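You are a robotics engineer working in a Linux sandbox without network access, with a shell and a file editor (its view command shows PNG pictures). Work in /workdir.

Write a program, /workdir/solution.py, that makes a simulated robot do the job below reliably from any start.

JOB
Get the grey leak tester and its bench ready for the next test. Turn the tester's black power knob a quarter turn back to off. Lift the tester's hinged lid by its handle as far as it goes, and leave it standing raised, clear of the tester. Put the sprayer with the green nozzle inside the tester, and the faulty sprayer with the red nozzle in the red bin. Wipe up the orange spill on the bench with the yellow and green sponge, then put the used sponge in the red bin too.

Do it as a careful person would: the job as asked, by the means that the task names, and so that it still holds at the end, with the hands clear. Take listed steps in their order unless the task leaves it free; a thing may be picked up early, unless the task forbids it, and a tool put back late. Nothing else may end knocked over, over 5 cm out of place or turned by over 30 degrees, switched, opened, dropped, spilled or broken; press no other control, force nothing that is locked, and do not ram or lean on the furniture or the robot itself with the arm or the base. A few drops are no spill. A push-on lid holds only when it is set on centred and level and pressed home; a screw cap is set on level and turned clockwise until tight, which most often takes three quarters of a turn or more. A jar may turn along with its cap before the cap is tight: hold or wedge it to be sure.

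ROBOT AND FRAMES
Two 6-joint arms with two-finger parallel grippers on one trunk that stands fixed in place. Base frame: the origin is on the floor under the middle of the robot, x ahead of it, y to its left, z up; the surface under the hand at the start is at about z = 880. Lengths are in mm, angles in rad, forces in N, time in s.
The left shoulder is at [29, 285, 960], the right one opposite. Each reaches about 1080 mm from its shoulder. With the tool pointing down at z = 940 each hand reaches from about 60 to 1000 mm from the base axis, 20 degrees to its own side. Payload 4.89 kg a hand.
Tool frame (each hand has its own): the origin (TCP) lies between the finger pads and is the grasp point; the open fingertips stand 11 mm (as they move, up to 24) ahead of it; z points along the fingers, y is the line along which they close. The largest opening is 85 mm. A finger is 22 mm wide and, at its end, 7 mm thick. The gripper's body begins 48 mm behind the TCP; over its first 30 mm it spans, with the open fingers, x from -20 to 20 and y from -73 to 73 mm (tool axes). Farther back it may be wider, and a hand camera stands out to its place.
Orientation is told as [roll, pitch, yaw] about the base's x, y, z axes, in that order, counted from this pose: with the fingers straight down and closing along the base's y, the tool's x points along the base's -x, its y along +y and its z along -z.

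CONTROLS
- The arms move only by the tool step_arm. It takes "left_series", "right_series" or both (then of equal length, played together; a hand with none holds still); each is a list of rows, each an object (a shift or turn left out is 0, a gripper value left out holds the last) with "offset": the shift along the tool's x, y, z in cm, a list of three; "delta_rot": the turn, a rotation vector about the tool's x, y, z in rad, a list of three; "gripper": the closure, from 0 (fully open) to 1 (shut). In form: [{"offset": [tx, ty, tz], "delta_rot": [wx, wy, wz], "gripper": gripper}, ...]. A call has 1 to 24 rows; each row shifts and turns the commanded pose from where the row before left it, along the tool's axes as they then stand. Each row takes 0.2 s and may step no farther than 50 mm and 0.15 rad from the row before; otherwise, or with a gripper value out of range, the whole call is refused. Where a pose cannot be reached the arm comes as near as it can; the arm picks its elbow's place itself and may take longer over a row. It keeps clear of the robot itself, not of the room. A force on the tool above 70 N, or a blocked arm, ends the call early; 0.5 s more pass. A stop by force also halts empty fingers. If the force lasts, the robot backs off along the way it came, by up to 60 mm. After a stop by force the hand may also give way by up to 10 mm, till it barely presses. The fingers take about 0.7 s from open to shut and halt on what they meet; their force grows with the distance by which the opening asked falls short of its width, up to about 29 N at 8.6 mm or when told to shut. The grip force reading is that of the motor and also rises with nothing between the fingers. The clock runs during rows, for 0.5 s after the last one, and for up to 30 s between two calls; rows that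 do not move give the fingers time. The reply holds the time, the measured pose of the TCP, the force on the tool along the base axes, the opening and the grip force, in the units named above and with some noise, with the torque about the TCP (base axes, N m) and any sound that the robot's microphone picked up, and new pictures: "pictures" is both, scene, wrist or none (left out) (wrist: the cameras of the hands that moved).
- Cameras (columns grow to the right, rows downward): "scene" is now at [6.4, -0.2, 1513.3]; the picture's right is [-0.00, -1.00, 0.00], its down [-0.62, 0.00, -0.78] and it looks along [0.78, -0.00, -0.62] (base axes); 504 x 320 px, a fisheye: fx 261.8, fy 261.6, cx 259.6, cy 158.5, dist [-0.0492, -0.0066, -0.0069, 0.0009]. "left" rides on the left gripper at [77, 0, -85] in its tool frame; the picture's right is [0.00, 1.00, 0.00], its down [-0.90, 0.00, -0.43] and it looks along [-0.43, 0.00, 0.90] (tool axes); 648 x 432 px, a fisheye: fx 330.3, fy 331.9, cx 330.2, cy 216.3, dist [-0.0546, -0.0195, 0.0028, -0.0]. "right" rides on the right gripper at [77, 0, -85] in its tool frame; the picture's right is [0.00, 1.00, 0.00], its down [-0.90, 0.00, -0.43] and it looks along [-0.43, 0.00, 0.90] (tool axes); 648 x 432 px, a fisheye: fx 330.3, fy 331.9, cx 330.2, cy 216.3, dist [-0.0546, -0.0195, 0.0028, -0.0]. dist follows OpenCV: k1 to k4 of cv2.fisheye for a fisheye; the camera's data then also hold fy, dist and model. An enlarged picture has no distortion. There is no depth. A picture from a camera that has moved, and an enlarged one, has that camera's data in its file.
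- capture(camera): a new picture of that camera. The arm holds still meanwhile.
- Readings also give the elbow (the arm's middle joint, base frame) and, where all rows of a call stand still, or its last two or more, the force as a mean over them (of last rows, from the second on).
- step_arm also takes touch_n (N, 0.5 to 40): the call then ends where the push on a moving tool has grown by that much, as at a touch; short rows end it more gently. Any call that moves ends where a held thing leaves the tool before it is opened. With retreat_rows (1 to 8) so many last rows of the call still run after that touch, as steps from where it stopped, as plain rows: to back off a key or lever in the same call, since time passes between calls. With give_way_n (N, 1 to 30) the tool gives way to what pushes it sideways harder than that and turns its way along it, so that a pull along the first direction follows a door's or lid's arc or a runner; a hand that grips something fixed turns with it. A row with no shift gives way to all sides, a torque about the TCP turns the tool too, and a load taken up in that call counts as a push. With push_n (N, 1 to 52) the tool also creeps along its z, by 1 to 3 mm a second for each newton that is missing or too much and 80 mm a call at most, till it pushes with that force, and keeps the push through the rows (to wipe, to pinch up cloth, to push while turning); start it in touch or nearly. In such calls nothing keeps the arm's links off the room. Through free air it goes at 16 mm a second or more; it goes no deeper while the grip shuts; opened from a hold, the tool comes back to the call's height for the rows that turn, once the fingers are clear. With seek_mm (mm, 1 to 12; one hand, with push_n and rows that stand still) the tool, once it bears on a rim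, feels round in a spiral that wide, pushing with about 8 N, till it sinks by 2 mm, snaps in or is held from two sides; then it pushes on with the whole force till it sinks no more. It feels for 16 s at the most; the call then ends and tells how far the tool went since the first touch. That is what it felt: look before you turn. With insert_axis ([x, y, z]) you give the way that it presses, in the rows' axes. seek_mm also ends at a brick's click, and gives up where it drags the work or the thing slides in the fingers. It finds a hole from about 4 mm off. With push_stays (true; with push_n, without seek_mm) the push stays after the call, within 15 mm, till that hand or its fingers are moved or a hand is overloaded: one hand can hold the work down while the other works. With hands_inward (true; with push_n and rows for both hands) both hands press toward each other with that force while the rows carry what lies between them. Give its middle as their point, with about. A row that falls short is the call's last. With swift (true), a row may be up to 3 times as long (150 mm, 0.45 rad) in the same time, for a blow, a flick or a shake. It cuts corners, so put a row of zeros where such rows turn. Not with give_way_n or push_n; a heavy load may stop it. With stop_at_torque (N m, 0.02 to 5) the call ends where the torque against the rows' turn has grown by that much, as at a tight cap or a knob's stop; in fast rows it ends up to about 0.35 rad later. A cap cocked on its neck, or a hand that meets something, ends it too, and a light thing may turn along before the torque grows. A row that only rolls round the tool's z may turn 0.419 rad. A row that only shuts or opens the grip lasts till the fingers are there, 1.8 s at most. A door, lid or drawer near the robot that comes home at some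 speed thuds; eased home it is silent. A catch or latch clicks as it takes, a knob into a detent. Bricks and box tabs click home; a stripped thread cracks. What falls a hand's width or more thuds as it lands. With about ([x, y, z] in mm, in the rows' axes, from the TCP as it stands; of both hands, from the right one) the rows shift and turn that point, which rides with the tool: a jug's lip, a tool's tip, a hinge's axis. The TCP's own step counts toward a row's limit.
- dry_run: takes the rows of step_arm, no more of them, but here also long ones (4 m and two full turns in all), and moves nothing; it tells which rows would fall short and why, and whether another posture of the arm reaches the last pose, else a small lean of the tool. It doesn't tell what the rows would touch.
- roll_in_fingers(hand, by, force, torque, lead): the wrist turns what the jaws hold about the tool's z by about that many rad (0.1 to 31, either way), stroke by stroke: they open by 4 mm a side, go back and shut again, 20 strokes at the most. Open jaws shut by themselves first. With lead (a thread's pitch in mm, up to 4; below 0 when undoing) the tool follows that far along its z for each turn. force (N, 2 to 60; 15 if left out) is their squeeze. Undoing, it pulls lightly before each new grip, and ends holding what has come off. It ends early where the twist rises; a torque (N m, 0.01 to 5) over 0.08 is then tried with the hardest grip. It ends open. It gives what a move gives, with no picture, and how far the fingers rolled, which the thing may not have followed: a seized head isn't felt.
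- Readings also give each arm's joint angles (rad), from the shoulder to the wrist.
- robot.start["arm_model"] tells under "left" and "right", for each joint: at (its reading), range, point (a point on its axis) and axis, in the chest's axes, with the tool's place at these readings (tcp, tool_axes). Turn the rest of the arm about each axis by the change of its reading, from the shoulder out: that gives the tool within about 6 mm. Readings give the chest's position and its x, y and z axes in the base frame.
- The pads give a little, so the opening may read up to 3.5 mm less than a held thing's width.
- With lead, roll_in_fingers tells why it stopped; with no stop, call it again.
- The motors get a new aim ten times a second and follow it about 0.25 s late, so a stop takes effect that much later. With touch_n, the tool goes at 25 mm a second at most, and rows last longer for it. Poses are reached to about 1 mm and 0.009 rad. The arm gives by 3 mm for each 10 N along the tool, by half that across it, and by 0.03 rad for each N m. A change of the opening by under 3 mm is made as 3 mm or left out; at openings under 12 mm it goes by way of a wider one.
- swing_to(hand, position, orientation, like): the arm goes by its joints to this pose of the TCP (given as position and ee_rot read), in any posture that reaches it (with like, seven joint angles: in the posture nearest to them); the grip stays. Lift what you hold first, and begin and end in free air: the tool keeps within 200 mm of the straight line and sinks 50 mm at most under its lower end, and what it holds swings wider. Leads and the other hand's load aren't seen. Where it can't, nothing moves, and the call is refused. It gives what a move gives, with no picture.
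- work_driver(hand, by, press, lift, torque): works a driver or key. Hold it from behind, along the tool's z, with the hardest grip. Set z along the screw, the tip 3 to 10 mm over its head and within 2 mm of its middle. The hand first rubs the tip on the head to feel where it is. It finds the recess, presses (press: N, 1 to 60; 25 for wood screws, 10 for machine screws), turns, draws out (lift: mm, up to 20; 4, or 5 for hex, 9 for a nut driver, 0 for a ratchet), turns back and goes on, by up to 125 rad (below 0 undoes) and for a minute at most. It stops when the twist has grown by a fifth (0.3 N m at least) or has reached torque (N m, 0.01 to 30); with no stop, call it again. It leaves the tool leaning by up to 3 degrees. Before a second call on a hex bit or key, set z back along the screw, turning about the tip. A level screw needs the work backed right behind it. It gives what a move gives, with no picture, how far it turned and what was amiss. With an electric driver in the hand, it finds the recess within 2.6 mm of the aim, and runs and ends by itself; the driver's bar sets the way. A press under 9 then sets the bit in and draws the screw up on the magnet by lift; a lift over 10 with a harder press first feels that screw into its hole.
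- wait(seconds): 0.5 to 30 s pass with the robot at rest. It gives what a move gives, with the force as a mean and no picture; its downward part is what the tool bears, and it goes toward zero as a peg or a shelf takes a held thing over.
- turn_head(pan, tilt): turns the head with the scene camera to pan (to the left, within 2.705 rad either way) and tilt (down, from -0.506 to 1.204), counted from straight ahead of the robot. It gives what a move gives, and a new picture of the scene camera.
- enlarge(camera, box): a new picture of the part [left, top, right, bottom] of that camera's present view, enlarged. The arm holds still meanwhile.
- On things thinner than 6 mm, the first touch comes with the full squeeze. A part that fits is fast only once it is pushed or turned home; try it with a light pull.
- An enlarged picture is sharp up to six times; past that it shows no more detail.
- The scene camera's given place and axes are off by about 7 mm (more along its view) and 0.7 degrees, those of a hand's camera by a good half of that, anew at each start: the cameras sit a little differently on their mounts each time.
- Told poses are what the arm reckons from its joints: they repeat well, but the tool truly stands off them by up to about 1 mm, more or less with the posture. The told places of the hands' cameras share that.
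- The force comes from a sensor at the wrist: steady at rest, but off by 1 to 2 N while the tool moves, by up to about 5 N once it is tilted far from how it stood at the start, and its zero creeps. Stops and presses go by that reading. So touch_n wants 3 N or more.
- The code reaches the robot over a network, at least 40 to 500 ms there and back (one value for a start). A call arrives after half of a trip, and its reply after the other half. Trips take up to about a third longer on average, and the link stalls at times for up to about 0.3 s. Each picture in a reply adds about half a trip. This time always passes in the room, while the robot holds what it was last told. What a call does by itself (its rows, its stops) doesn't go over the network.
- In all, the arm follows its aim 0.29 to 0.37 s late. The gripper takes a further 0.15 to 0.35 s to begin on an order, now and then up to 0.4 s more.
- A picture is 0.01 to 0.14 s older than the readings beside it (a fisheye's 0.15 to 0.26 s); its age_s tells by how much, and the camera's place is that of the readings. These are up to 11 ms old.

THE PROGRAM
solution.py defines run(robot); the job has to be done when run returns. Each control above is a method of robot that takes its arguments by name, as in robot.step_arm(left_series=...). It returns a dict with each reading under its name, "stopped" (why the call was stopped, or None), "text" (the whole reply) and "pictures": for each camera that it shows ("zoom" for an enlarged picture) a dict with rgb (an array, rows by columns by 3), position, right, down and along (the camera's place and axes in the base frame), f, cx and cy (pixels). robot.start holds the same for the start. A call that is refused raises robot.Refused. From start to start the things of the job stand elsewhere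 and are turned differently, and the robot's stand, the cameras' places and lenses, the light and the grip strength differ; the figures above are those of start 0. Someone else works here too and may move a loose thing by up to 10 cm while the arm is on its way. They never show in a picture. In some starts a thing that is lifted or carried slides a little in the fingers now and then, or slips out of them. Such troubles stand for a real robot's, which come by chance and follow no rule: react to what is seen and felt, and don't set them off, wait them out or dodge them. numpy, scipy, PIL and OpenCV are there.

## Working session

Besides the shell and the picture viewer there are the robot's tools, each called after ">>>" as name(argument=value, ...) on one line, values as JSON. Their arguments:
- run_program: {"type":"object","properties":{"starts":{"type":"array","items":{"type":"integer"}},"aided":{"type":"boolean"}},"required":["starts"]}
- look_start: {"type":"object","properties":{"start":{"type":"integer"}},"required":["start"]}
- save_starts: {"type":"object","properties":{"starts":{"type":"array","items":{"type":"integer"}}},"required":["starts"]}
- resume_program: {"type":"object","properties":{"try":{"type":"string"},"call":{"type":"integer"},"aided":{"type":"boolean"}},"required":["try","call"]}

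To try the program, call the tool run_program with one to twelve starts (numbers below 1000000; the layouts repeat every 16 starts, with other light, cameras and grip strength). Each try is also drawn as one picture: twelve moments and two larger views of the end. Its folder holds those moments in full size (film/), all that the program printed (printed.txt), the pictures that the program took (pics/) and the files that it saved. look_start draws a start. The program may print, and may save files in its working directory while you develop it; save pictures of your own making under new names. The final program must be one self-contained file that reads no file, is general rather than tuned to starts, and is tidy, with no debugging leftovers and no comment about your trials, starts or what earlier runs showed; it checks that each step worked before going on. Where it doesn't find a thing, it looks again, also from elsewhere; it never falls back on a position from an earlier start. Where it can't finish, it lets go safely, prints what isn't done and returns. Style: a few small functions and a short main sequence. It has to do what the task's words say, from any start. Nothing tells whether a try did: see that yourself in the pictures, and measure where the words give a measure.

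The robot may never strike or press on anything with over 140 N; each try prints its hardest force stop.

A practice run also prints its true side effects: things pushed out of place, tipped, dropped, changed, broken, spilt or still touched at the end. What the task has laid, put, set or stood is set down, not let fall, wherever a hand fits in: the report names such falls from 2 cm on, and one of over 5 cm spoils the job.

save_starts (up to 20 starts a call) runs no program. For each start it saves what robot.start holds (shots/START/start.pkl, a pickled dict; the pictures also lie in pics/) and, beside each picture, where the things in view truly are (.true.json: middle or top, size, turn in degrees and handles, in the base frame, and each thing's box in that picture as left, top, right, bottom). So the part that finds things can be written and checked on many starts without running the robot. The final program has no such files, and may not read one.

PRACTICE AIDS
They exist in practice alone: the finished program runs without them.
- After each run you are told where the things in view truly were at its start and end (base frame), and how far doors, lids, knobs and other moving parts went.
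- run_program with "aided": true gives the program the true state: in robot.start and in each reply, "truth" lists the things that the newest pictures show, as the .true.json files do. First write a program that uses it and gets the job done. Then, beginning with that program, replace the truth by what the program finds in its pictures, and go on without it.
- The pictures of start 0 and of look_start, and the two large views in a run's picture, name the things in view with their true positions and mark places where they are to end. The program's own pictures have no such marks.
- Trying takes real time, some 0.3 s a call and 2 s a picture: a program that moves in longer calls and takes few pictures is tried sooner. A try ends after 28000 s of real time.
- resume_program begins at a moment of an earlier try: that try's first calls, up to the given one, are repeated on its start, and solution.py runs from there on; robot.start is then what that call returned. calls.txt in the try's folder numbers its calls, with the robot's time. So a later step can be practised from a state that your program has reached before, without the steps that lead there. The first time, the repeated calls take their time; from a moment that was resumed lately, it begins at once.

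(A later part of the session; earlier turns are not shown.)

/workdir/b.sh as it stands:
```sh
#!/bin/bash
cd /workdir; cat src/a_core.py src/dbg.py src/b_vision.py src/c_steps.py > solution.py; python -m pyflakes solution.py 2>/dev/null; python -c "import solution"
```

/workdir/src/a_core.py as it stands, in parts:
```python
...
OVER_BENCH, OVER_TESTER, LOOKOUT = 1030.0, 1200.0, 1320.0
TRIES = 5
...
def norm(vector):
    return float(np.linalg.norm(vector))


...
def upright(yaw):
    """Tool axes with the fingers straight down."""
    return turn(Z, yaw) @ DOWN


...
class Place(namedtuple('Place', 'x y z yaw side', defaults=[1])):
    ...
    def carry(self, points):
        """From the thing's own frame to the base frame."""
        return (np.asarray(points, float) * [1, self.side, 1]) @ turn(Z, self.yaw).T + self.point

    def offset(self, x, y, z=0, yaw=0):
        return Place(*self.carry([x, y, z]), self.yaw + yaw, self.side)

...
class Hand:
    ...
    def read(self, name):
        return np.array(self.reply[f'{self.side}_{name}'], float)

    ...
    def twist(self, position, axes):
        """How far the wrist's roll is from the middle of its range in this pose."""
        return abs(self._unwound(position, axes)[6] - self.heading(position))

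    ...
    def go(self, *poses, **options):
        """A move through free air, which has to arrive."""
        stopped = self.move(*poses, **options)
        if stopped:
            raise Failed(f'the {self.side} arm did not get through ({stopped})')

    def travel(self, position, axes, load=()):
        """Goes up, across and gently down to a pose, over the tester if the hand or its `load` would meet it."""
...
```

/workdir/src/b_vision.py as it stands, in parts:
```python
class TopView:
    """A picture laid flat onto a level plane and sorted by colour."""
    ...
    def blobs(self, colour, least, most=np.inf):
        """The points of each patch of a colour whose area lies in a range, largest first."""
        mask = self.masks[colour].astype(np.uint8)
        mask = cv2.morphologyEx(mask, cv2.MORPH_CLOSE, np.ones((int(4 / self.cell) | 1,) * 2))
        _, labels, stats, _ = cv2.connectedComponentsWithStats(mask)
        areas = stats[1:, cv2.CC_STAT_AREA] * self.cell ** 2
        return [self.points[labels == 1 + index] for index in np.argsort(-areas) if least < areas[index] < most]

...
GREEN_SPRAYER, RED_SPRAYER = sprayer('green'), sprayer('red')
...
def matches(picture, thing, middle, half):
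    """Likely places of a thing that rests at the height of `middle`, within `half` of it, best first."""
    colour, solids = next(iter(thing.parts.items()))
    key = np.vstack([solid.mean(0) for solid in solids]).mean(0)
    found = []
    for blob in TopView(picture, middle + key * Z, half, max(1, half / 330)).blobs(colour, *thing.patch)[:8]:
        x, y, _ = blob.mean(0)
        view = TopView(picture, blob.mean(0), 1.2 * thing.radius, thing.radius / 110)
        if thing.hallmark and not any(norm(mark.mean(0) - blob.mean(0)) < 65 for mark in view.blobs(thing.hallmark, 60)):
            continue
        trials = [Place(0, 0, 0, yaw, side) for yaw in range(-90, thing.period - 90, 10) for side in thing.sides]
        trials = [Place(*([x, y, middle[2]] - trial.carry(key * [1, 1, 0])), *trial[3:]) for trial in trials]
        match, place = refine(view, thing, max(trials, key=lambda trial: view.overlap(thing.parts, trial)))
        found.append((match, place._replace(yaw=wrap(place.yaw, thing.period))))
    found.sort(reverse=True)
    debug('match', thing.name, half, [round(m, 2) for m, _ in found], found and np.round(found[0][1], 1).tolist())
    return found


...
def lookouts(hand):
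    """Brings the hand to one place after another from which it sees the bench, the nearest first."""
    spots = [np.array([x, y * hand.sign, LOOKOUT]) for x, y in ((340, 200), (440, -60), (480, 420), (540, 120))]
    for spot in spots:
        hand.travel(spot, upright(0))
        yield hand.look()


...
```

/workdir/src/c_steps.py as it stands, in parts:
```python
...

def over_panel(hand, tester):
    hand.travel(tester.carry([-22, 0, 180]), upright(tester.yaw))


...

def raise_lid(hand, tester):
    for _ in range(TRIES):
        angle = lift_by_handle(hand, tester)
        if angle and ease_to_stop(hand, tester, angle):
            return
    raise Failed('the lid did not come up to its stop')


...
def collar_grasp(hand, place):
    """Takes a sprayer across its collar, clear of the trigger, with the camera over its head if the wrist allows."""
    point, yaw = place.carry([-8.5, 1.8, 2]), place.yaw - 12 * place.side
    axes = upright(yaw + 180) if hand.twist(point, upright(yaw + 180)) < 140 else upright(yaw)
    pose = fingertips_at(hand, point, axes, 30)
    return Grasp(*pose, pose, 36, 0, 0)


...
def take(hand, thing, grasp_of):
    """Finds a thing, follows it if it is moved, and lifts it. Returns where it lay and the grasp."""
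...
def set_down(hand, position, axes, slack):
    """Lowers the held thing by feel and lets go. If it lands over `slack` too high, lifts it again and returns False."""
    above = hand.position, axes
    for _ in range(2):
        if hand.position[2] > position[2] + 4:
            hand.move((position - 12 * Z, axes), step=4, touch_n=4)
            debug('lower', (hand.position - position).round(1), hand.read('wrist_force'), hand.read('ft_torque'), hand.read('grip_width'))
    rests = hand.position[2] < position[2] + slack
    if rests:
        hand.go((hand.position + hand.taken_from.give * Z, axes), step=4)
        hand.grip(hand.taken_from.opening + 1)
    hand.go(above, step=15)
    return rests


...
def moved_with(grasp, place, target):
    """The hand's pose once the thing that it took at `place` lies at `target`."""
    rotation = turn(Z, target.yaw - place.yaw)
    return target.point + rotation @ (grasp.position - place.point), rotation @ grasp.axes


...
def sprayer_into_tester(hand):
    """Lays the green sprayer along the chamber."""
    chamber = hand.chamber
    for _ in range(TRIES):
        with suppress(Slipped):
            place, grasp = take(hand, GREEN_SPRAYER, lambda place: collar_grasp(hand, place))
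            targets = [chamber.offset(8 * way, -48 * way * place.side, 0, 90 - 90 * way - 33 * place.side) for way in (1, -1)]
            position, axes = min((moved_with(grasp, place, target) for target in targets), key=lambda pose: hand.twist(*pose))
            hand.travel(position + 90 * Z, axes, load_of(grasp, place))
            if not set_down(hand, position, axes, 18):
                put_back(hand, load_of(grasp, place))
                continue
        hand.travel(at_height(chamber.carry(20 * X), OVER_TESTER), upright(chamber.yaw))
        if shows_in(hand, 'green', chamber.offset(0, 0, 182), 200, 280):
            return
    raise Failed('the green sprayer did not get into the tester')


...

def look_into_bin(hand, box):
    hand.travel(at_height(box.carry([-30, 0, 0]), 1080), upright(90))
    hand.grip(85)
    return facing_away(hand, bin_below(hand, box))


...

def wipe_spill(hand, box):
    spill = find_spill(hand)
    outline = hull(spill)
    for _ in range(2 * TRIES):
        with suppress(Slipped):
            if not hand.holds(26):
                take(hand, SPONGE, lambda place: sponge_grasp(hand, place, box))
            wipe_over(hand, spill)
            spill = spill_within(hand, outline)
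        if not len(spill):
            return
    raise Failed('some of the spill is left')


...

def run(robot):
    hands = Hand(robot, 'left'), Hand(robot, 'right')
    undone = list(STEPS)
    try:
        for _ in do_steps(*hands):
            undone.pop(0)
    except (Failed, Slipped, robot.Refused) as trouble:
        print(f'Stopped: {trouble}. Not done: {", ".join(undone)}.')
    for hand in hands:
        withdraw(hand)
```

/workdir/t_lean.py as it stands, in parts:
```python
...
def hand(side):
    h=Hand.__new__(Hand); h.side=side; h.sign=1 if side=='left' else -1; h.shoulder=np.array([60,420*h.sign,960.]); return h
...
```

View /tmp/t.png

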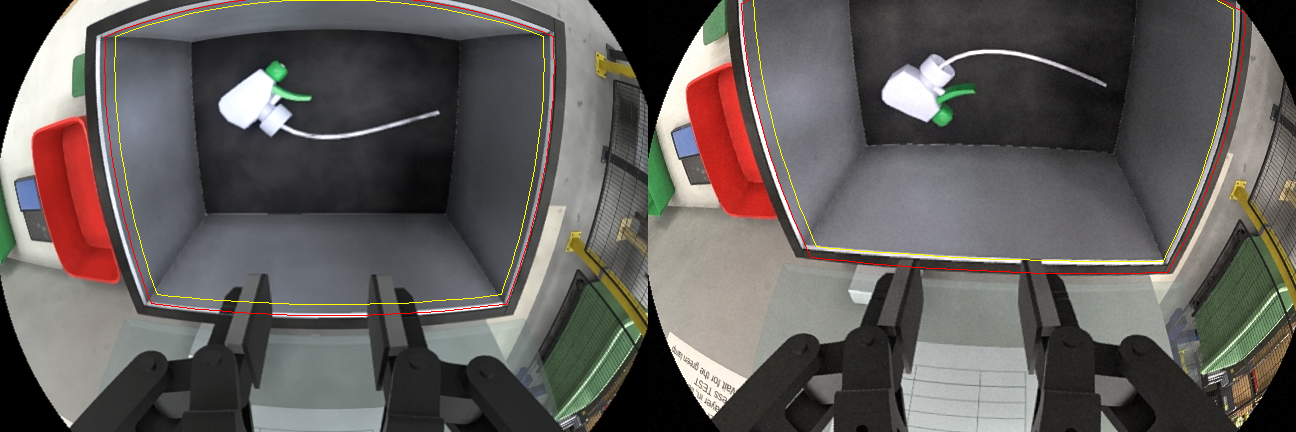

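```bash
cd /workdir && python - <<'EOF'
def sub(f, a, b):
    s=open(f).read(); assert s.count(a)==1, (f,a,s.count(a)); open(f,'w').write(s.replace(a,b))
A,B,C='src/a_core.py','src/b_vision.py','src/c_steps.py'
sub(B,'''        x, y, _ = blob.mean(0)
        view = TopView(picture, blob.mean(0), 1.2 * thing.radius, thing.radius / 110)
        if thing.hallmark and not any(norm(mark.mean(0) - blob.mean(0)) < 65 for mark in view.blobs(thing.hallmark, 60)):
            continue
''','''        x, y, _ = centre = blob.mean(0)
        view = TopView(picture, centre, 1.2 * thing.radius, thing.radius / 110)
        if thing.hallmark and not any(norm(mark.mean(0) - centre) < 65 for mark in view.blobs(thing.hallmark, 60)):
            continue
''')
sub(B,'''    """Brings the hand to one place after another from which it sees the bench, the nearest first."""
    spots = [np.array([x, y * hand.sign, LOOKOUT]) for x, y in ((340, 200), (440, -60), (480, 420), (540, 120))]
    for spot in spots:
        hand.travel(spot, upright(0))
''','''    """Yields pictures of the bench from one viewpoint after another."""
    for x, y in (340, 200), (440, -60), (480, 420), (540, 120):
        hand.travel(np.array([x, y * hand.sign, LOOKOUT]), upright(0))
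''')
sub(C,'''    """Lowers the held thing by feel and lets go. If it lands over `slack` too high, lifts it again and returns False."""''',
'''    """Lowers the held thing by feel and lets go. If it lands over `slack` too high, keeps it and returns False."""''')
sub(C,'''    """Lays the green sprayer along the chamber."""
    chamber = hand.chamber
    for _ in range(TRIES):
        with suppress(Slipped):
            place, grasp = take(hand, GREEN_SPRAYER, lambda place: collar_grasp(hand, place))
            targets = [chamber.offset(8 * way, -48 * way * place.side, 0, 90 - 90 * way - 33 * place.side) for way in (1, -1)]
            position, axes = min((moved_with(grasp, place, target) for target in targets), key=lambda pose: hand.twist(*pose))
''','''    """Lays the green sprayer along the chamber, whichever way round suits the wrist."""
    def pose_in(way):
        target = chamber.offset(8 * way, -48 * way * place.side, 0, 90 - 90 * way - 33 * place.side)
        return moved_with(grasp, place, target)

    chamber = hand.chamber
    for _ in range(TRIES):
        with suppress(Slipped):
            place, grasp = take(hand, GREEN_SPRAYER, lambda place: collar_grasp(hand, place))
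            position, axes = min(pose_in(1), pose_in(-1), key=lambda pose: hand.twist(*pose))
''')
sub(C,'''chamber.carry(20 * X), OVER_TESTER)''','''chamber.carry(-20 * X), OVER_TESTER)''')
sub(C,'''chamber.offset(0, 0, 182), 200, 280)''','''chamber.offset(0, 0, 170), 200, 280)''')
sub(C,'''def over_panel(hand, tester):
''','''def over_panel(hand, tester):
    """Brings the hand's camera over the tester's controls."""
''')
sub(C,'''def raise_lid(hand, tester):
''','''def raise_lid(hand, tester):
    """Lifts the lid by its handle. The handle then leaves the arm's reach, so a fingertip does the last part."""
''')
sub(C,'''def look_into_bin(hand, box):
''','''def look_into_bin(hand, box):
    """Brings the open hand over the bin. Returns the bin's place."""
''')
sub(C,'''def wipe_spill(hand, box):
''','''def wipe_spill(hand, box):
    """Wipes with the sponge until nothing orange is left of the spill."""
''')
sub(C,'''def run(robot):
''','''def run(robot):
    """Does the job, or says what is left of it, and leaves both hands clear."""
''')
EOF
python final.py; sed -n '445,860p' solution.py
```

```text
unused {'run', '_', '__init__'}
long sponge_into_bin 21
857 lines
            place = examine(hand, thing, guess.point)
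            if place:
                return place
    raise Failed(f'the {thing.name} was not found')


# ---------------------------------------------------------------- the tester

def find_tester(hand):
    """Finds the tester, then measures it from close by."""
    tester = find(hand, TESTER)
    hand.chamber = tester.offset(*CHAMBER_AT)
    hand.calibrate(tester)
    for _ in range(TRIES):
        over_panel(hand, tester)
        seen = examine(hand, TESTER, tester.point)
        if seen:
            return seen
        tester = find(hand, TESTER)
    raise Failed('the tester could not be measured')


def over_panel(hand, tester):
    """Brings the hand's camera over the tester's controls."""
    hand.travel(tester.carry([-22, 0, 180]), upright(tester.yaw))


def knob_is_off(hand, tester):
    """Whether the knob's blade lies along the panel."""
    over_panel(hand, tester)
    hand.grip(85)
    knob = examine(hand, KNOB, tester.carry(KNOB_AT))
    return knob is not None and abs(wrap(knob.yaw - tester.yaw - 90, 180)) < 12


def switch_off(hand, tester):
    """Turns the knob back to its stop, with the hand leaning away from the chamber's wall."""
    axes = leaning(upright(tester.yaw), tester.yaw, 25)
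    grasp = tester.carry(KNOB_AT + 74 * Z) - 16 * axes[:, 2]
    clear = grasp - 70 * axes[:, 2]
    for _ in range(TRIES):
        hand.travel(clear, axes)
        hand.grip(34)
        if not hand.move((grasp, axes), step=8, touch_n=8) and 8 < hand.grip(0) < 16:
            hand.move((grasp, axes @ turn(Z, -86)), swing=4)
            hand.move((grasp, axes @ turn(Z, -96)), swing=1.7, stop_at_torque=0.3)
        hand.grip(26)
        hand.go((clear, hand.axes), step=20)
        if knob_is_off(hand, tester):
            return
    raise Failed('the knob did not turn to off')


def lid_pose(tester, angle, point, pitch, ahead):
    """The pose that brings a point `ahead` of the TCP to a point of the lid, with the fingers `pitch` below level."""
    axes = leaning(upright(tester.yaw + 90), tester.yaw, 90 - pitch)
    return tester.carry(HINGE_AT + turn(Y, angle) @ point) - ahead * axes[:, 2], axes


def lift_by_handle(hand, tester):
    """Swings the lid up by its handle as far as the arm reaches. Returns the lid's angle."""
    def on_handle(angle, gap=0):
        return lid_pose(tester, angle, HANDLE, max(45, angle - 10), 15 + gap)

    hand.travel(*on_handle(0, 70))
    hand.grip(34)
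    angle = 0
    if not hand.move(on_handle(0), step=8, touch_n=8) and 8 < hand.grip(0) < 16:
        arc = [angle for angle in range(2, LID_STOP, 2) if all(hand.reaches(*on_handle(angle, gap)) for gap in (0, 65))]
        hand.go(*map(on_handle, arc), step=10)
        angle = arc[-1] if hand.holds(8) else 0
    hand.grip(24)
    hand.go((hand.position - 65 * hand.axes[:, 2], hand.axes), step=15)
    return angle


def ease_to_stop(hand, tester, angle):
    """Eases the raised lid on to its stop with a fingertip behind the handle. Returns whether it got there."""
    def on_face(angle):
        return lid_pose(tester, angle, [-205, 0, -10], 10, 24)

    position, axes = on_face(angle - 8)
    back = turn(Z, tester.yaw) @ -X
    hand.go((hand.position + 60 * back, hand.axes))
    hand.grip(0)
    hand.go((position + 70 * back + 30 * Z, axes), (position, axes))
    hand.move(*map(on_face, range(angle - 6, LID_STOP - 3, 2)), step=8, touch_n=14)
    stopped = hand.move(on_face(LID_STOP + 6), step=3, touch_n=8)
    miss = norm(hand.position - on_face(LID_STOP)[0])
    hand.go((hand.position + 170 * back, axes))
    hand.grip(85)
    return bool(stopped) and miss < 12


def raise_lid(hand, tester):
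    """Lifts the lid by its handle. The handle then leaves the arm's reach, so a fingertip does the last part."""
    for _ in range(TRIES):
        angle = lift_by_handle(hand, tester)
        if angle and ease_to_stop(hand, tester, angle):
            return
    raise Failed('the lid did not come up to its stop')


# ---------------------------------------------------------------- taking and putting

# The pose in which the fingers take a thing and the one in which they come down round it, their opening
# before and while they grip, and how far the thing is squashed by the time its landing is felt.
Grasp = namedtuple('Grasp', 'position axes entry opening squeeze give')
NUDGES = [(0, 0), (0, 0), (-3, 0), (0, -2), (0, 2), (3, 0), (-3, -2), (-3, 2), (-6, 0), (0, 0)]
SPRAYER_OUTLINE = np.array([[54, -41, 0], [54, 38, 0], [-82, 144, 0], [-50, 60, 0]])


def fingertips_at(hand, point, axes, opening):
    """A pose within reach with the lower fingertip at the height of a point between them."""
    _, axes = hand.within_reach(point + 75 * Z, axes)
    ahead = 24 - 13 * (opening / 85) ** 2.5
    return point - ahead * axes[:, 2] + Z * (np.abs(axes[2, :2]) @ [11, opening / 2 + 7]), axes


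def collar_grasp(hand, place):
    """Takes a sprayer across its collar, clear of the trigger, with the camera over its head if the wrist allows."""
    point, yaw = place.carry([-8.5, 1.8, 2]), place.yaw - 12 * place.side
    axes = upright(yaw + 180) if hand.twist(point, upright(yaw + 180)) < 140 else upright(yaw)
    pose = fingertips_at(hand, point, axes, 30)
    return Grasp(*pose, pose, 36, 0, 0)


def sponge_grasp(hand, place, box):
    """Takes the sponge deep across its width. Close to the bin the hand leans in, then slides the sponge clear."""
    point = place.carry([0, 0, 3])
    axes = min(upright(place.yaw), upright(place.yaw + 180), key=lambda axes: hand.twist(point, axes))
    lacking = 5 - box.gap(point + prism(rounded(28, 138, 1), 0, 0) @ axes.T, 240, 150).min()
    if lacking <= 0:
        pose = fingertips_at(hand, point, axes, 38)
        return Grasp(*pose, pose, 74, 38, 4)
    away = axes[:, 1] * np.sign(axes[:, 1] @ (point - box.point))
    entry = fingertips_at(hand, point, leaning(axes, bearing(-away), min(1.1 * lacking, 18)), 74)
    return Grasp(*fingertips_at(hand, point + 1.5 * lacking * away, axes, 38), entry, 74, 38, 4)


def take(hand, thing, grasp_of):
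    """Finds a thing, follows it if it is moved, and lifts it. Returns where it lay and the grasp."""
    hand.grip(85)
    place = find(hand, thing)
    for nudge in NUDGES:
        grasp = grasp_of(place)
        hand.travel(grasp.position + 55 * Z, grasp.axes)
        expected, place = place, examine(hand, thing, place.point)
        if place and place.same_as(expected, thing.period):
            grasp = grasp_of(place.offset(*nudge))
            if close_on(hand, grasp):
                return place, grasp
        place = place or find(hand, thing)
    raise Failed(f'the {thing.name} could not be taken')


def close_on(hand, grasp):
    """Comes down, grips and rises again. Returns whether the thing came along."""
    position, axes = grasp.entry
    hand.go((position + 50 * Z, axes))
    hand.grip(grasp.opening)
    hand.move(grasp.entry, grasp[:2], step=4, swing=2, touch_n=6)
    if norm(hand.position - grasp.position) < 5:
        hand.grip(grasp.squeeze)
        if not hand.holds(26):
            hand.grip(grasp.opening)
    hand.taken_from = grasp
    hand.go((hand.position + 50 * Z, hand.axes), step=15)
    if not hand.holds(26):
        hand.grip(85)
    return hand.holds(26)


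def set_down(hand, position, axes, slack):
    """Lowers the held thing by feel and lets go. If it lands over `slack` too high, keeps it and returns False."""
    above = hand.position, axes
    for _ in range(2):
        if hand.position[2] > position[2] + 4:
            hand.move((position - 12 * Z, axes), step=4, touch_n=4)
    rests = hand.position[2] < position[2] + slack
    if rests:
        hand.go((hand.position + hand.taken_from.give * Z, axes), step=4)
        hand.grip(hand.taken_from.opening + 1)
    hand.go(above, step=15)
    return rests


def put_back(hand, load=()):
    """Sets the held thing down where it was taken."""
    position, axes = hand.taken_from[:2]
    hand.travel(position + 60 * Z, axes, load)
    set_down(hand, position, axes, 60)


def shows_in(hand, colour, rim, length, width):
    """Whether the hand's camera sees a patch of this colour through the opening of the bin or chamber below."""
    blobs = TopView(hand.look(), rim.point, 170, 1).blobs(colour, 50, 20000)
    return any(rim.gap(blob.mean(0), length, width) < 0 for blob in blobs)


def moved_with(grasp, place, target):
    """The hand's pose once the thing that it took at `place` lies at `target`."""
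    rotation = turn(Z, target.yaw - place.yaw)
    return target.point + rotation @ (grasp.position - place.point), rotation @ grasp.axes


def load_of(grasp, place):
    """A held sprayer's outline in the tool's frame."""
    return (place.carry(SPRAYER_OUTLINE) - grasp.position) @ grasp.axes


def sprayer_into_tester(hand):
    """Lays the green sprayer along the chamber, whichever way round suits the wrist."""
    def pose_in(way):
        target = chamber.offset(8 * way, -48 * way * place.side, 0, 90 - 90 * way - 33 * place.side)
        return moved_with(grasp, place, target)

    chamber = hand.chamber
    for _ in range(TRIES):
        with suppress(Slipped):
            place, grasp = take(hand, GREEN_SPRAYER, lambda place: collar_grasp(hand, place))
            position, axes = min(pose_in(1), pose_in(-1), key=lambda pose: hand.twist(*pose))
            hand.travel(position + 90 * Z, axes, load_of(grasp, place))
            if not set_down(hand, position, axes, 18):
                put_back(hand, load_of(grasp, place))
                continue
        hand.travel(at_height(chamber.carry(-20 * X), OVER_TESTER), upright(chamber.yaw))
        if shows_in(hand, 'green', chamber.offset(0, 0, 170), 200, 280):
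            return
    raise Failed('the green sprayer did not get into the tester')


def bin_below(hand, box):
    """Measures the bin from above, past what the hand holds; searches for it if it is no longer near `box`."""
    view = TopView(hand.look(), box.point + 60 * Z, 230, 1.7)
    view.open, view.least_shown = view.open & ~view.masks['pale'] & ~view.masks['sponge'], 0.6
    match, seen = refine(view, BIN, box)
    return seen if match > 0.86 else find(hand, BIN)


def facing_away(hand, box):
    """The bin's place with its x toward the end that is farther from the arm."""
    heading = hand.heading(box.point)
    return box._replace(yaw=heading + wrap(box.yaw - heading, 180))


def hover_over_bin(hand, box, pose_in, load=()):
    """Brings the hand above its pose in the bin, following the bin if it is moved. Returns the bin's place."""
    for _ in range(TRIES):
        position, axes = pose_in(facing_away(hand, box))
        hand.travel(at_height(position, OVER_BENCH), axes, load)
        expected, box = box, bin_below(hand, box)
        if box.same_as(expected, 180):
            break
    return facing_away(hand, box)


def sprayer_into_bin(hand, box):
    """Lays the red sprayer corner to corner in the bin, head first. Returns the bin's place."""
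    def pose_in(box):
        position, axes = moved_with(grasp, place, box.offset(-54, -4 * place.side, 3, -102 * place.side))
        return position + 8 * Z, leaning(axes, box.yaw, 10)

    for _ in range(TRIES):
        with suppress(Slipped):
            place, grasp = take(hand, RED_SPRAYER, lambda place: collar_grasp(hand, place))
            load = load_of(grasp, place)
            hand.travel(at_height(box.point - 320 * X, OVER_BENCH), grasp.axes, load)
            box = hover_over_bin(hand, box, pose_in, load)
            if not set_down(hand, *pose_in(box), 18):
                put_back(hand, load)
                continue
        box = look_into_bin(hand, box)
        if shows_in(hand, 'pale', box.offset(0, 0, 80), 226, 131):
            return box
    raise Failed('the red sprayer did not get into the bin')


def look_into_bin(hand, box):
    """Brings the open hand over the bin. Returns the bin's place."""
    hand.travel(at_height(box.carry([-30, 0, 0]), 1080), upright(90))
    hand.grip(85)
    return facing_away(hand, bin_below(hand, box))


# ---------------------------------------------------------------- the spill

def find_spill(hand):
    """The points of a large orange patch that lies flat on the bench, and so keeps its outline from two viewpoints."""
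    for picture in lookouts(hand):
        outlines = map(hull, TopView(picture, [650, -50, BENCH], 650, 2).blobs('orange', 300))
        for outline in sorted(outlines, key=cv2.contourArea, reverse=True)[:2]:
            area = cv2.contourArea(outline)
            spill = spill_within(hand, outline) if 3000 < area < 40000 else []
            if len(spill):
                shared, _ = cv2.intersectConvexConvex(outline, hull(spill))
                if shared > 0.7 * max(area, cv2.contourArea(hull(spill))):
                    return spill
    raise Failed('the spill was not found')


def spill_within(hand, outline):
    """The orange points in and next to an outline on the bench, seen from above."""
    middle = at_height(outline.mean((0, 1)), BENCH)
    hand.travel(at_height(middle + 35 * X, 1200), upright(0))
    blobs = TopView(hand.look(middle, 150), middle, 140, 1).blobs('orange', 10)
    blobs = [blob for blob in blobs if cv2.pointPolygonTest(outline, blob.mean(0)[:2].tolist(), True) > -20]
    return np.vstack([np.empty((0, 3)), *blobs])


def wipe_over(hand, spill):
    """Presses the sponge on the bench beside the spill and draws it to and fro across it, lane by lane."""
    (near, right, _), (far, left, _) = spill.min(0), spill.max(0)
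    reach = max(0, (far - near) / 2 - 25)
    lanes = (near + far) / 2 + np.linspace(-reach, reach, 2 + int(reach / 25))
    ends, axes = (left + 45, right - 45), upright(0)
    start = np.array([lanes.mean(), ends[0], BENCH + 20])
    hand.travel(start + 30 * Z, axes)
    hand.move((start, axes), step=2, touch_n=6)
    strokes = [np.array([x, y, hand.position[2]]) for x in [lanes.mean(), *lanes] for y in (*ends, ends[0])]
    hand.go(*[(point, axes) for point in strokes], step=12)


def wipe_spill(hand, box):
    """Wipes with the sponge until nothing orange is left of the spill."""
    spill = find_spill(hand)
    outline = hull(spill)
    for _ in range(2 * TRIES):
        with suppress(Slipped):
            if not hand.holds(26):
                take(hand, SPONGE, lambda place: sponge_grasp(hand, place, box))
            wipe_over(hand, spill)
            spill = spill_within(hand, outline)
        if not len(spill):
            return
    raise Failed('some of the spill is left')


def sponge_clings(hand):
    """Whether the sponge has come up with the open fingers, and so looks too large for one that lies in the bin."""
    blobs = TopView(hand.look(), at_height(hand.position, BENCH + 33), 150, 1.5).blobs('sponge', 2000)
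    return any(cv2.contourArea(hull(blob)) > 8000 for blob in blobs)


def sponge_into_bin(hand, box):
    """Sets the sponge down in the far half of the bin, beside the sprayer's tube."""
    def pose_in(box):
        return box.carry([32, -8, 32]), upright(box.yaw + 90)

    for tries_left in reversed(range(TRIES)):
        with suppress(Slipped):
            if not hand.holds(26):
                take(hand, SPONGE, lambda place: sponge_grasp(hand, place, box))
            box = hover_over_bin(hand, box, pose_in)
            position, axes = pose_in(box)
            if hand.move((position + 52 * Z, axes), step=5, touch_n=4) or not set_down(hand, position, axes, 40):
                put_back(hand)
                continue
            if tries_left and sponge_clings(hand):
                hand.move((position + 4 * Z, axes), step=4, touch_n=4)
                hand.grip(hand.taken_from.squeeze)
                continue
        box = look_into_bin(hand, box)
        if shows_in(hand, 'sponge', box.offset(0, 0, 80), 226, 131):
            return
    raise Failed('the sponge did not get into the bin')


# ---------------------------------------------------------------- the job

STEPS = ('switching the tester off', 'raising the lid', 'putting the green sprayer in the tester',
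         'putting the red sprayer in the bin', 'wiping up the spill', 'putting the sponge in the bin')


def do_steps(left, right):
    """Works through the job and yields after each of the STEPS."""
    right.park()
    tester = find_tester(left)
    left.chamber = right.chamber = tester.offset(*CHAMBER_AT)
    yield switch_off(left, tester)
    yield raise_lid(left, tester)
    yield sprayer_into_tester(left)
    left.park()
    right.calibrate(tester)
    box = sprayer_into_bin(right, find(right, BIN))
    yield
    yield wipe_spill(right, box)
    yield sponge_into_bin(right, box)


def withdraw(hand):
    """Sets down what the hand carries, lets go of anything else and parks it."""
    with suppress(Failed, Slipped, hand.robot.Refused):
        if hand.taken_from and hand.holds(26):
            put_back(hand)
        elif hand.holds(8):
            hand.grip(26)
            hand.move((hand.position - 65 * hand.axes[:, 2], hand.axes), step=15)
    with suppress(Failed, Slipped, hand.robot.Refused):
        hand.park()


def run(robot):
    """Does the job, or says what is left of it, and leaves both hands clear."""
    hands = Hand(robot, 'left'), Hand(robot, 'right')
    undone = list(STEPS)
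    try:
        for _ in do_steps(*hands):
            undone.pop(0)
    except (Failed, Slipped, robot.Refused) as trouble:
        print(f'Stopped: {trouble}. Not done: {", ".join(undone)}.')
    for hand in hands:
        withdraw(hand)
```

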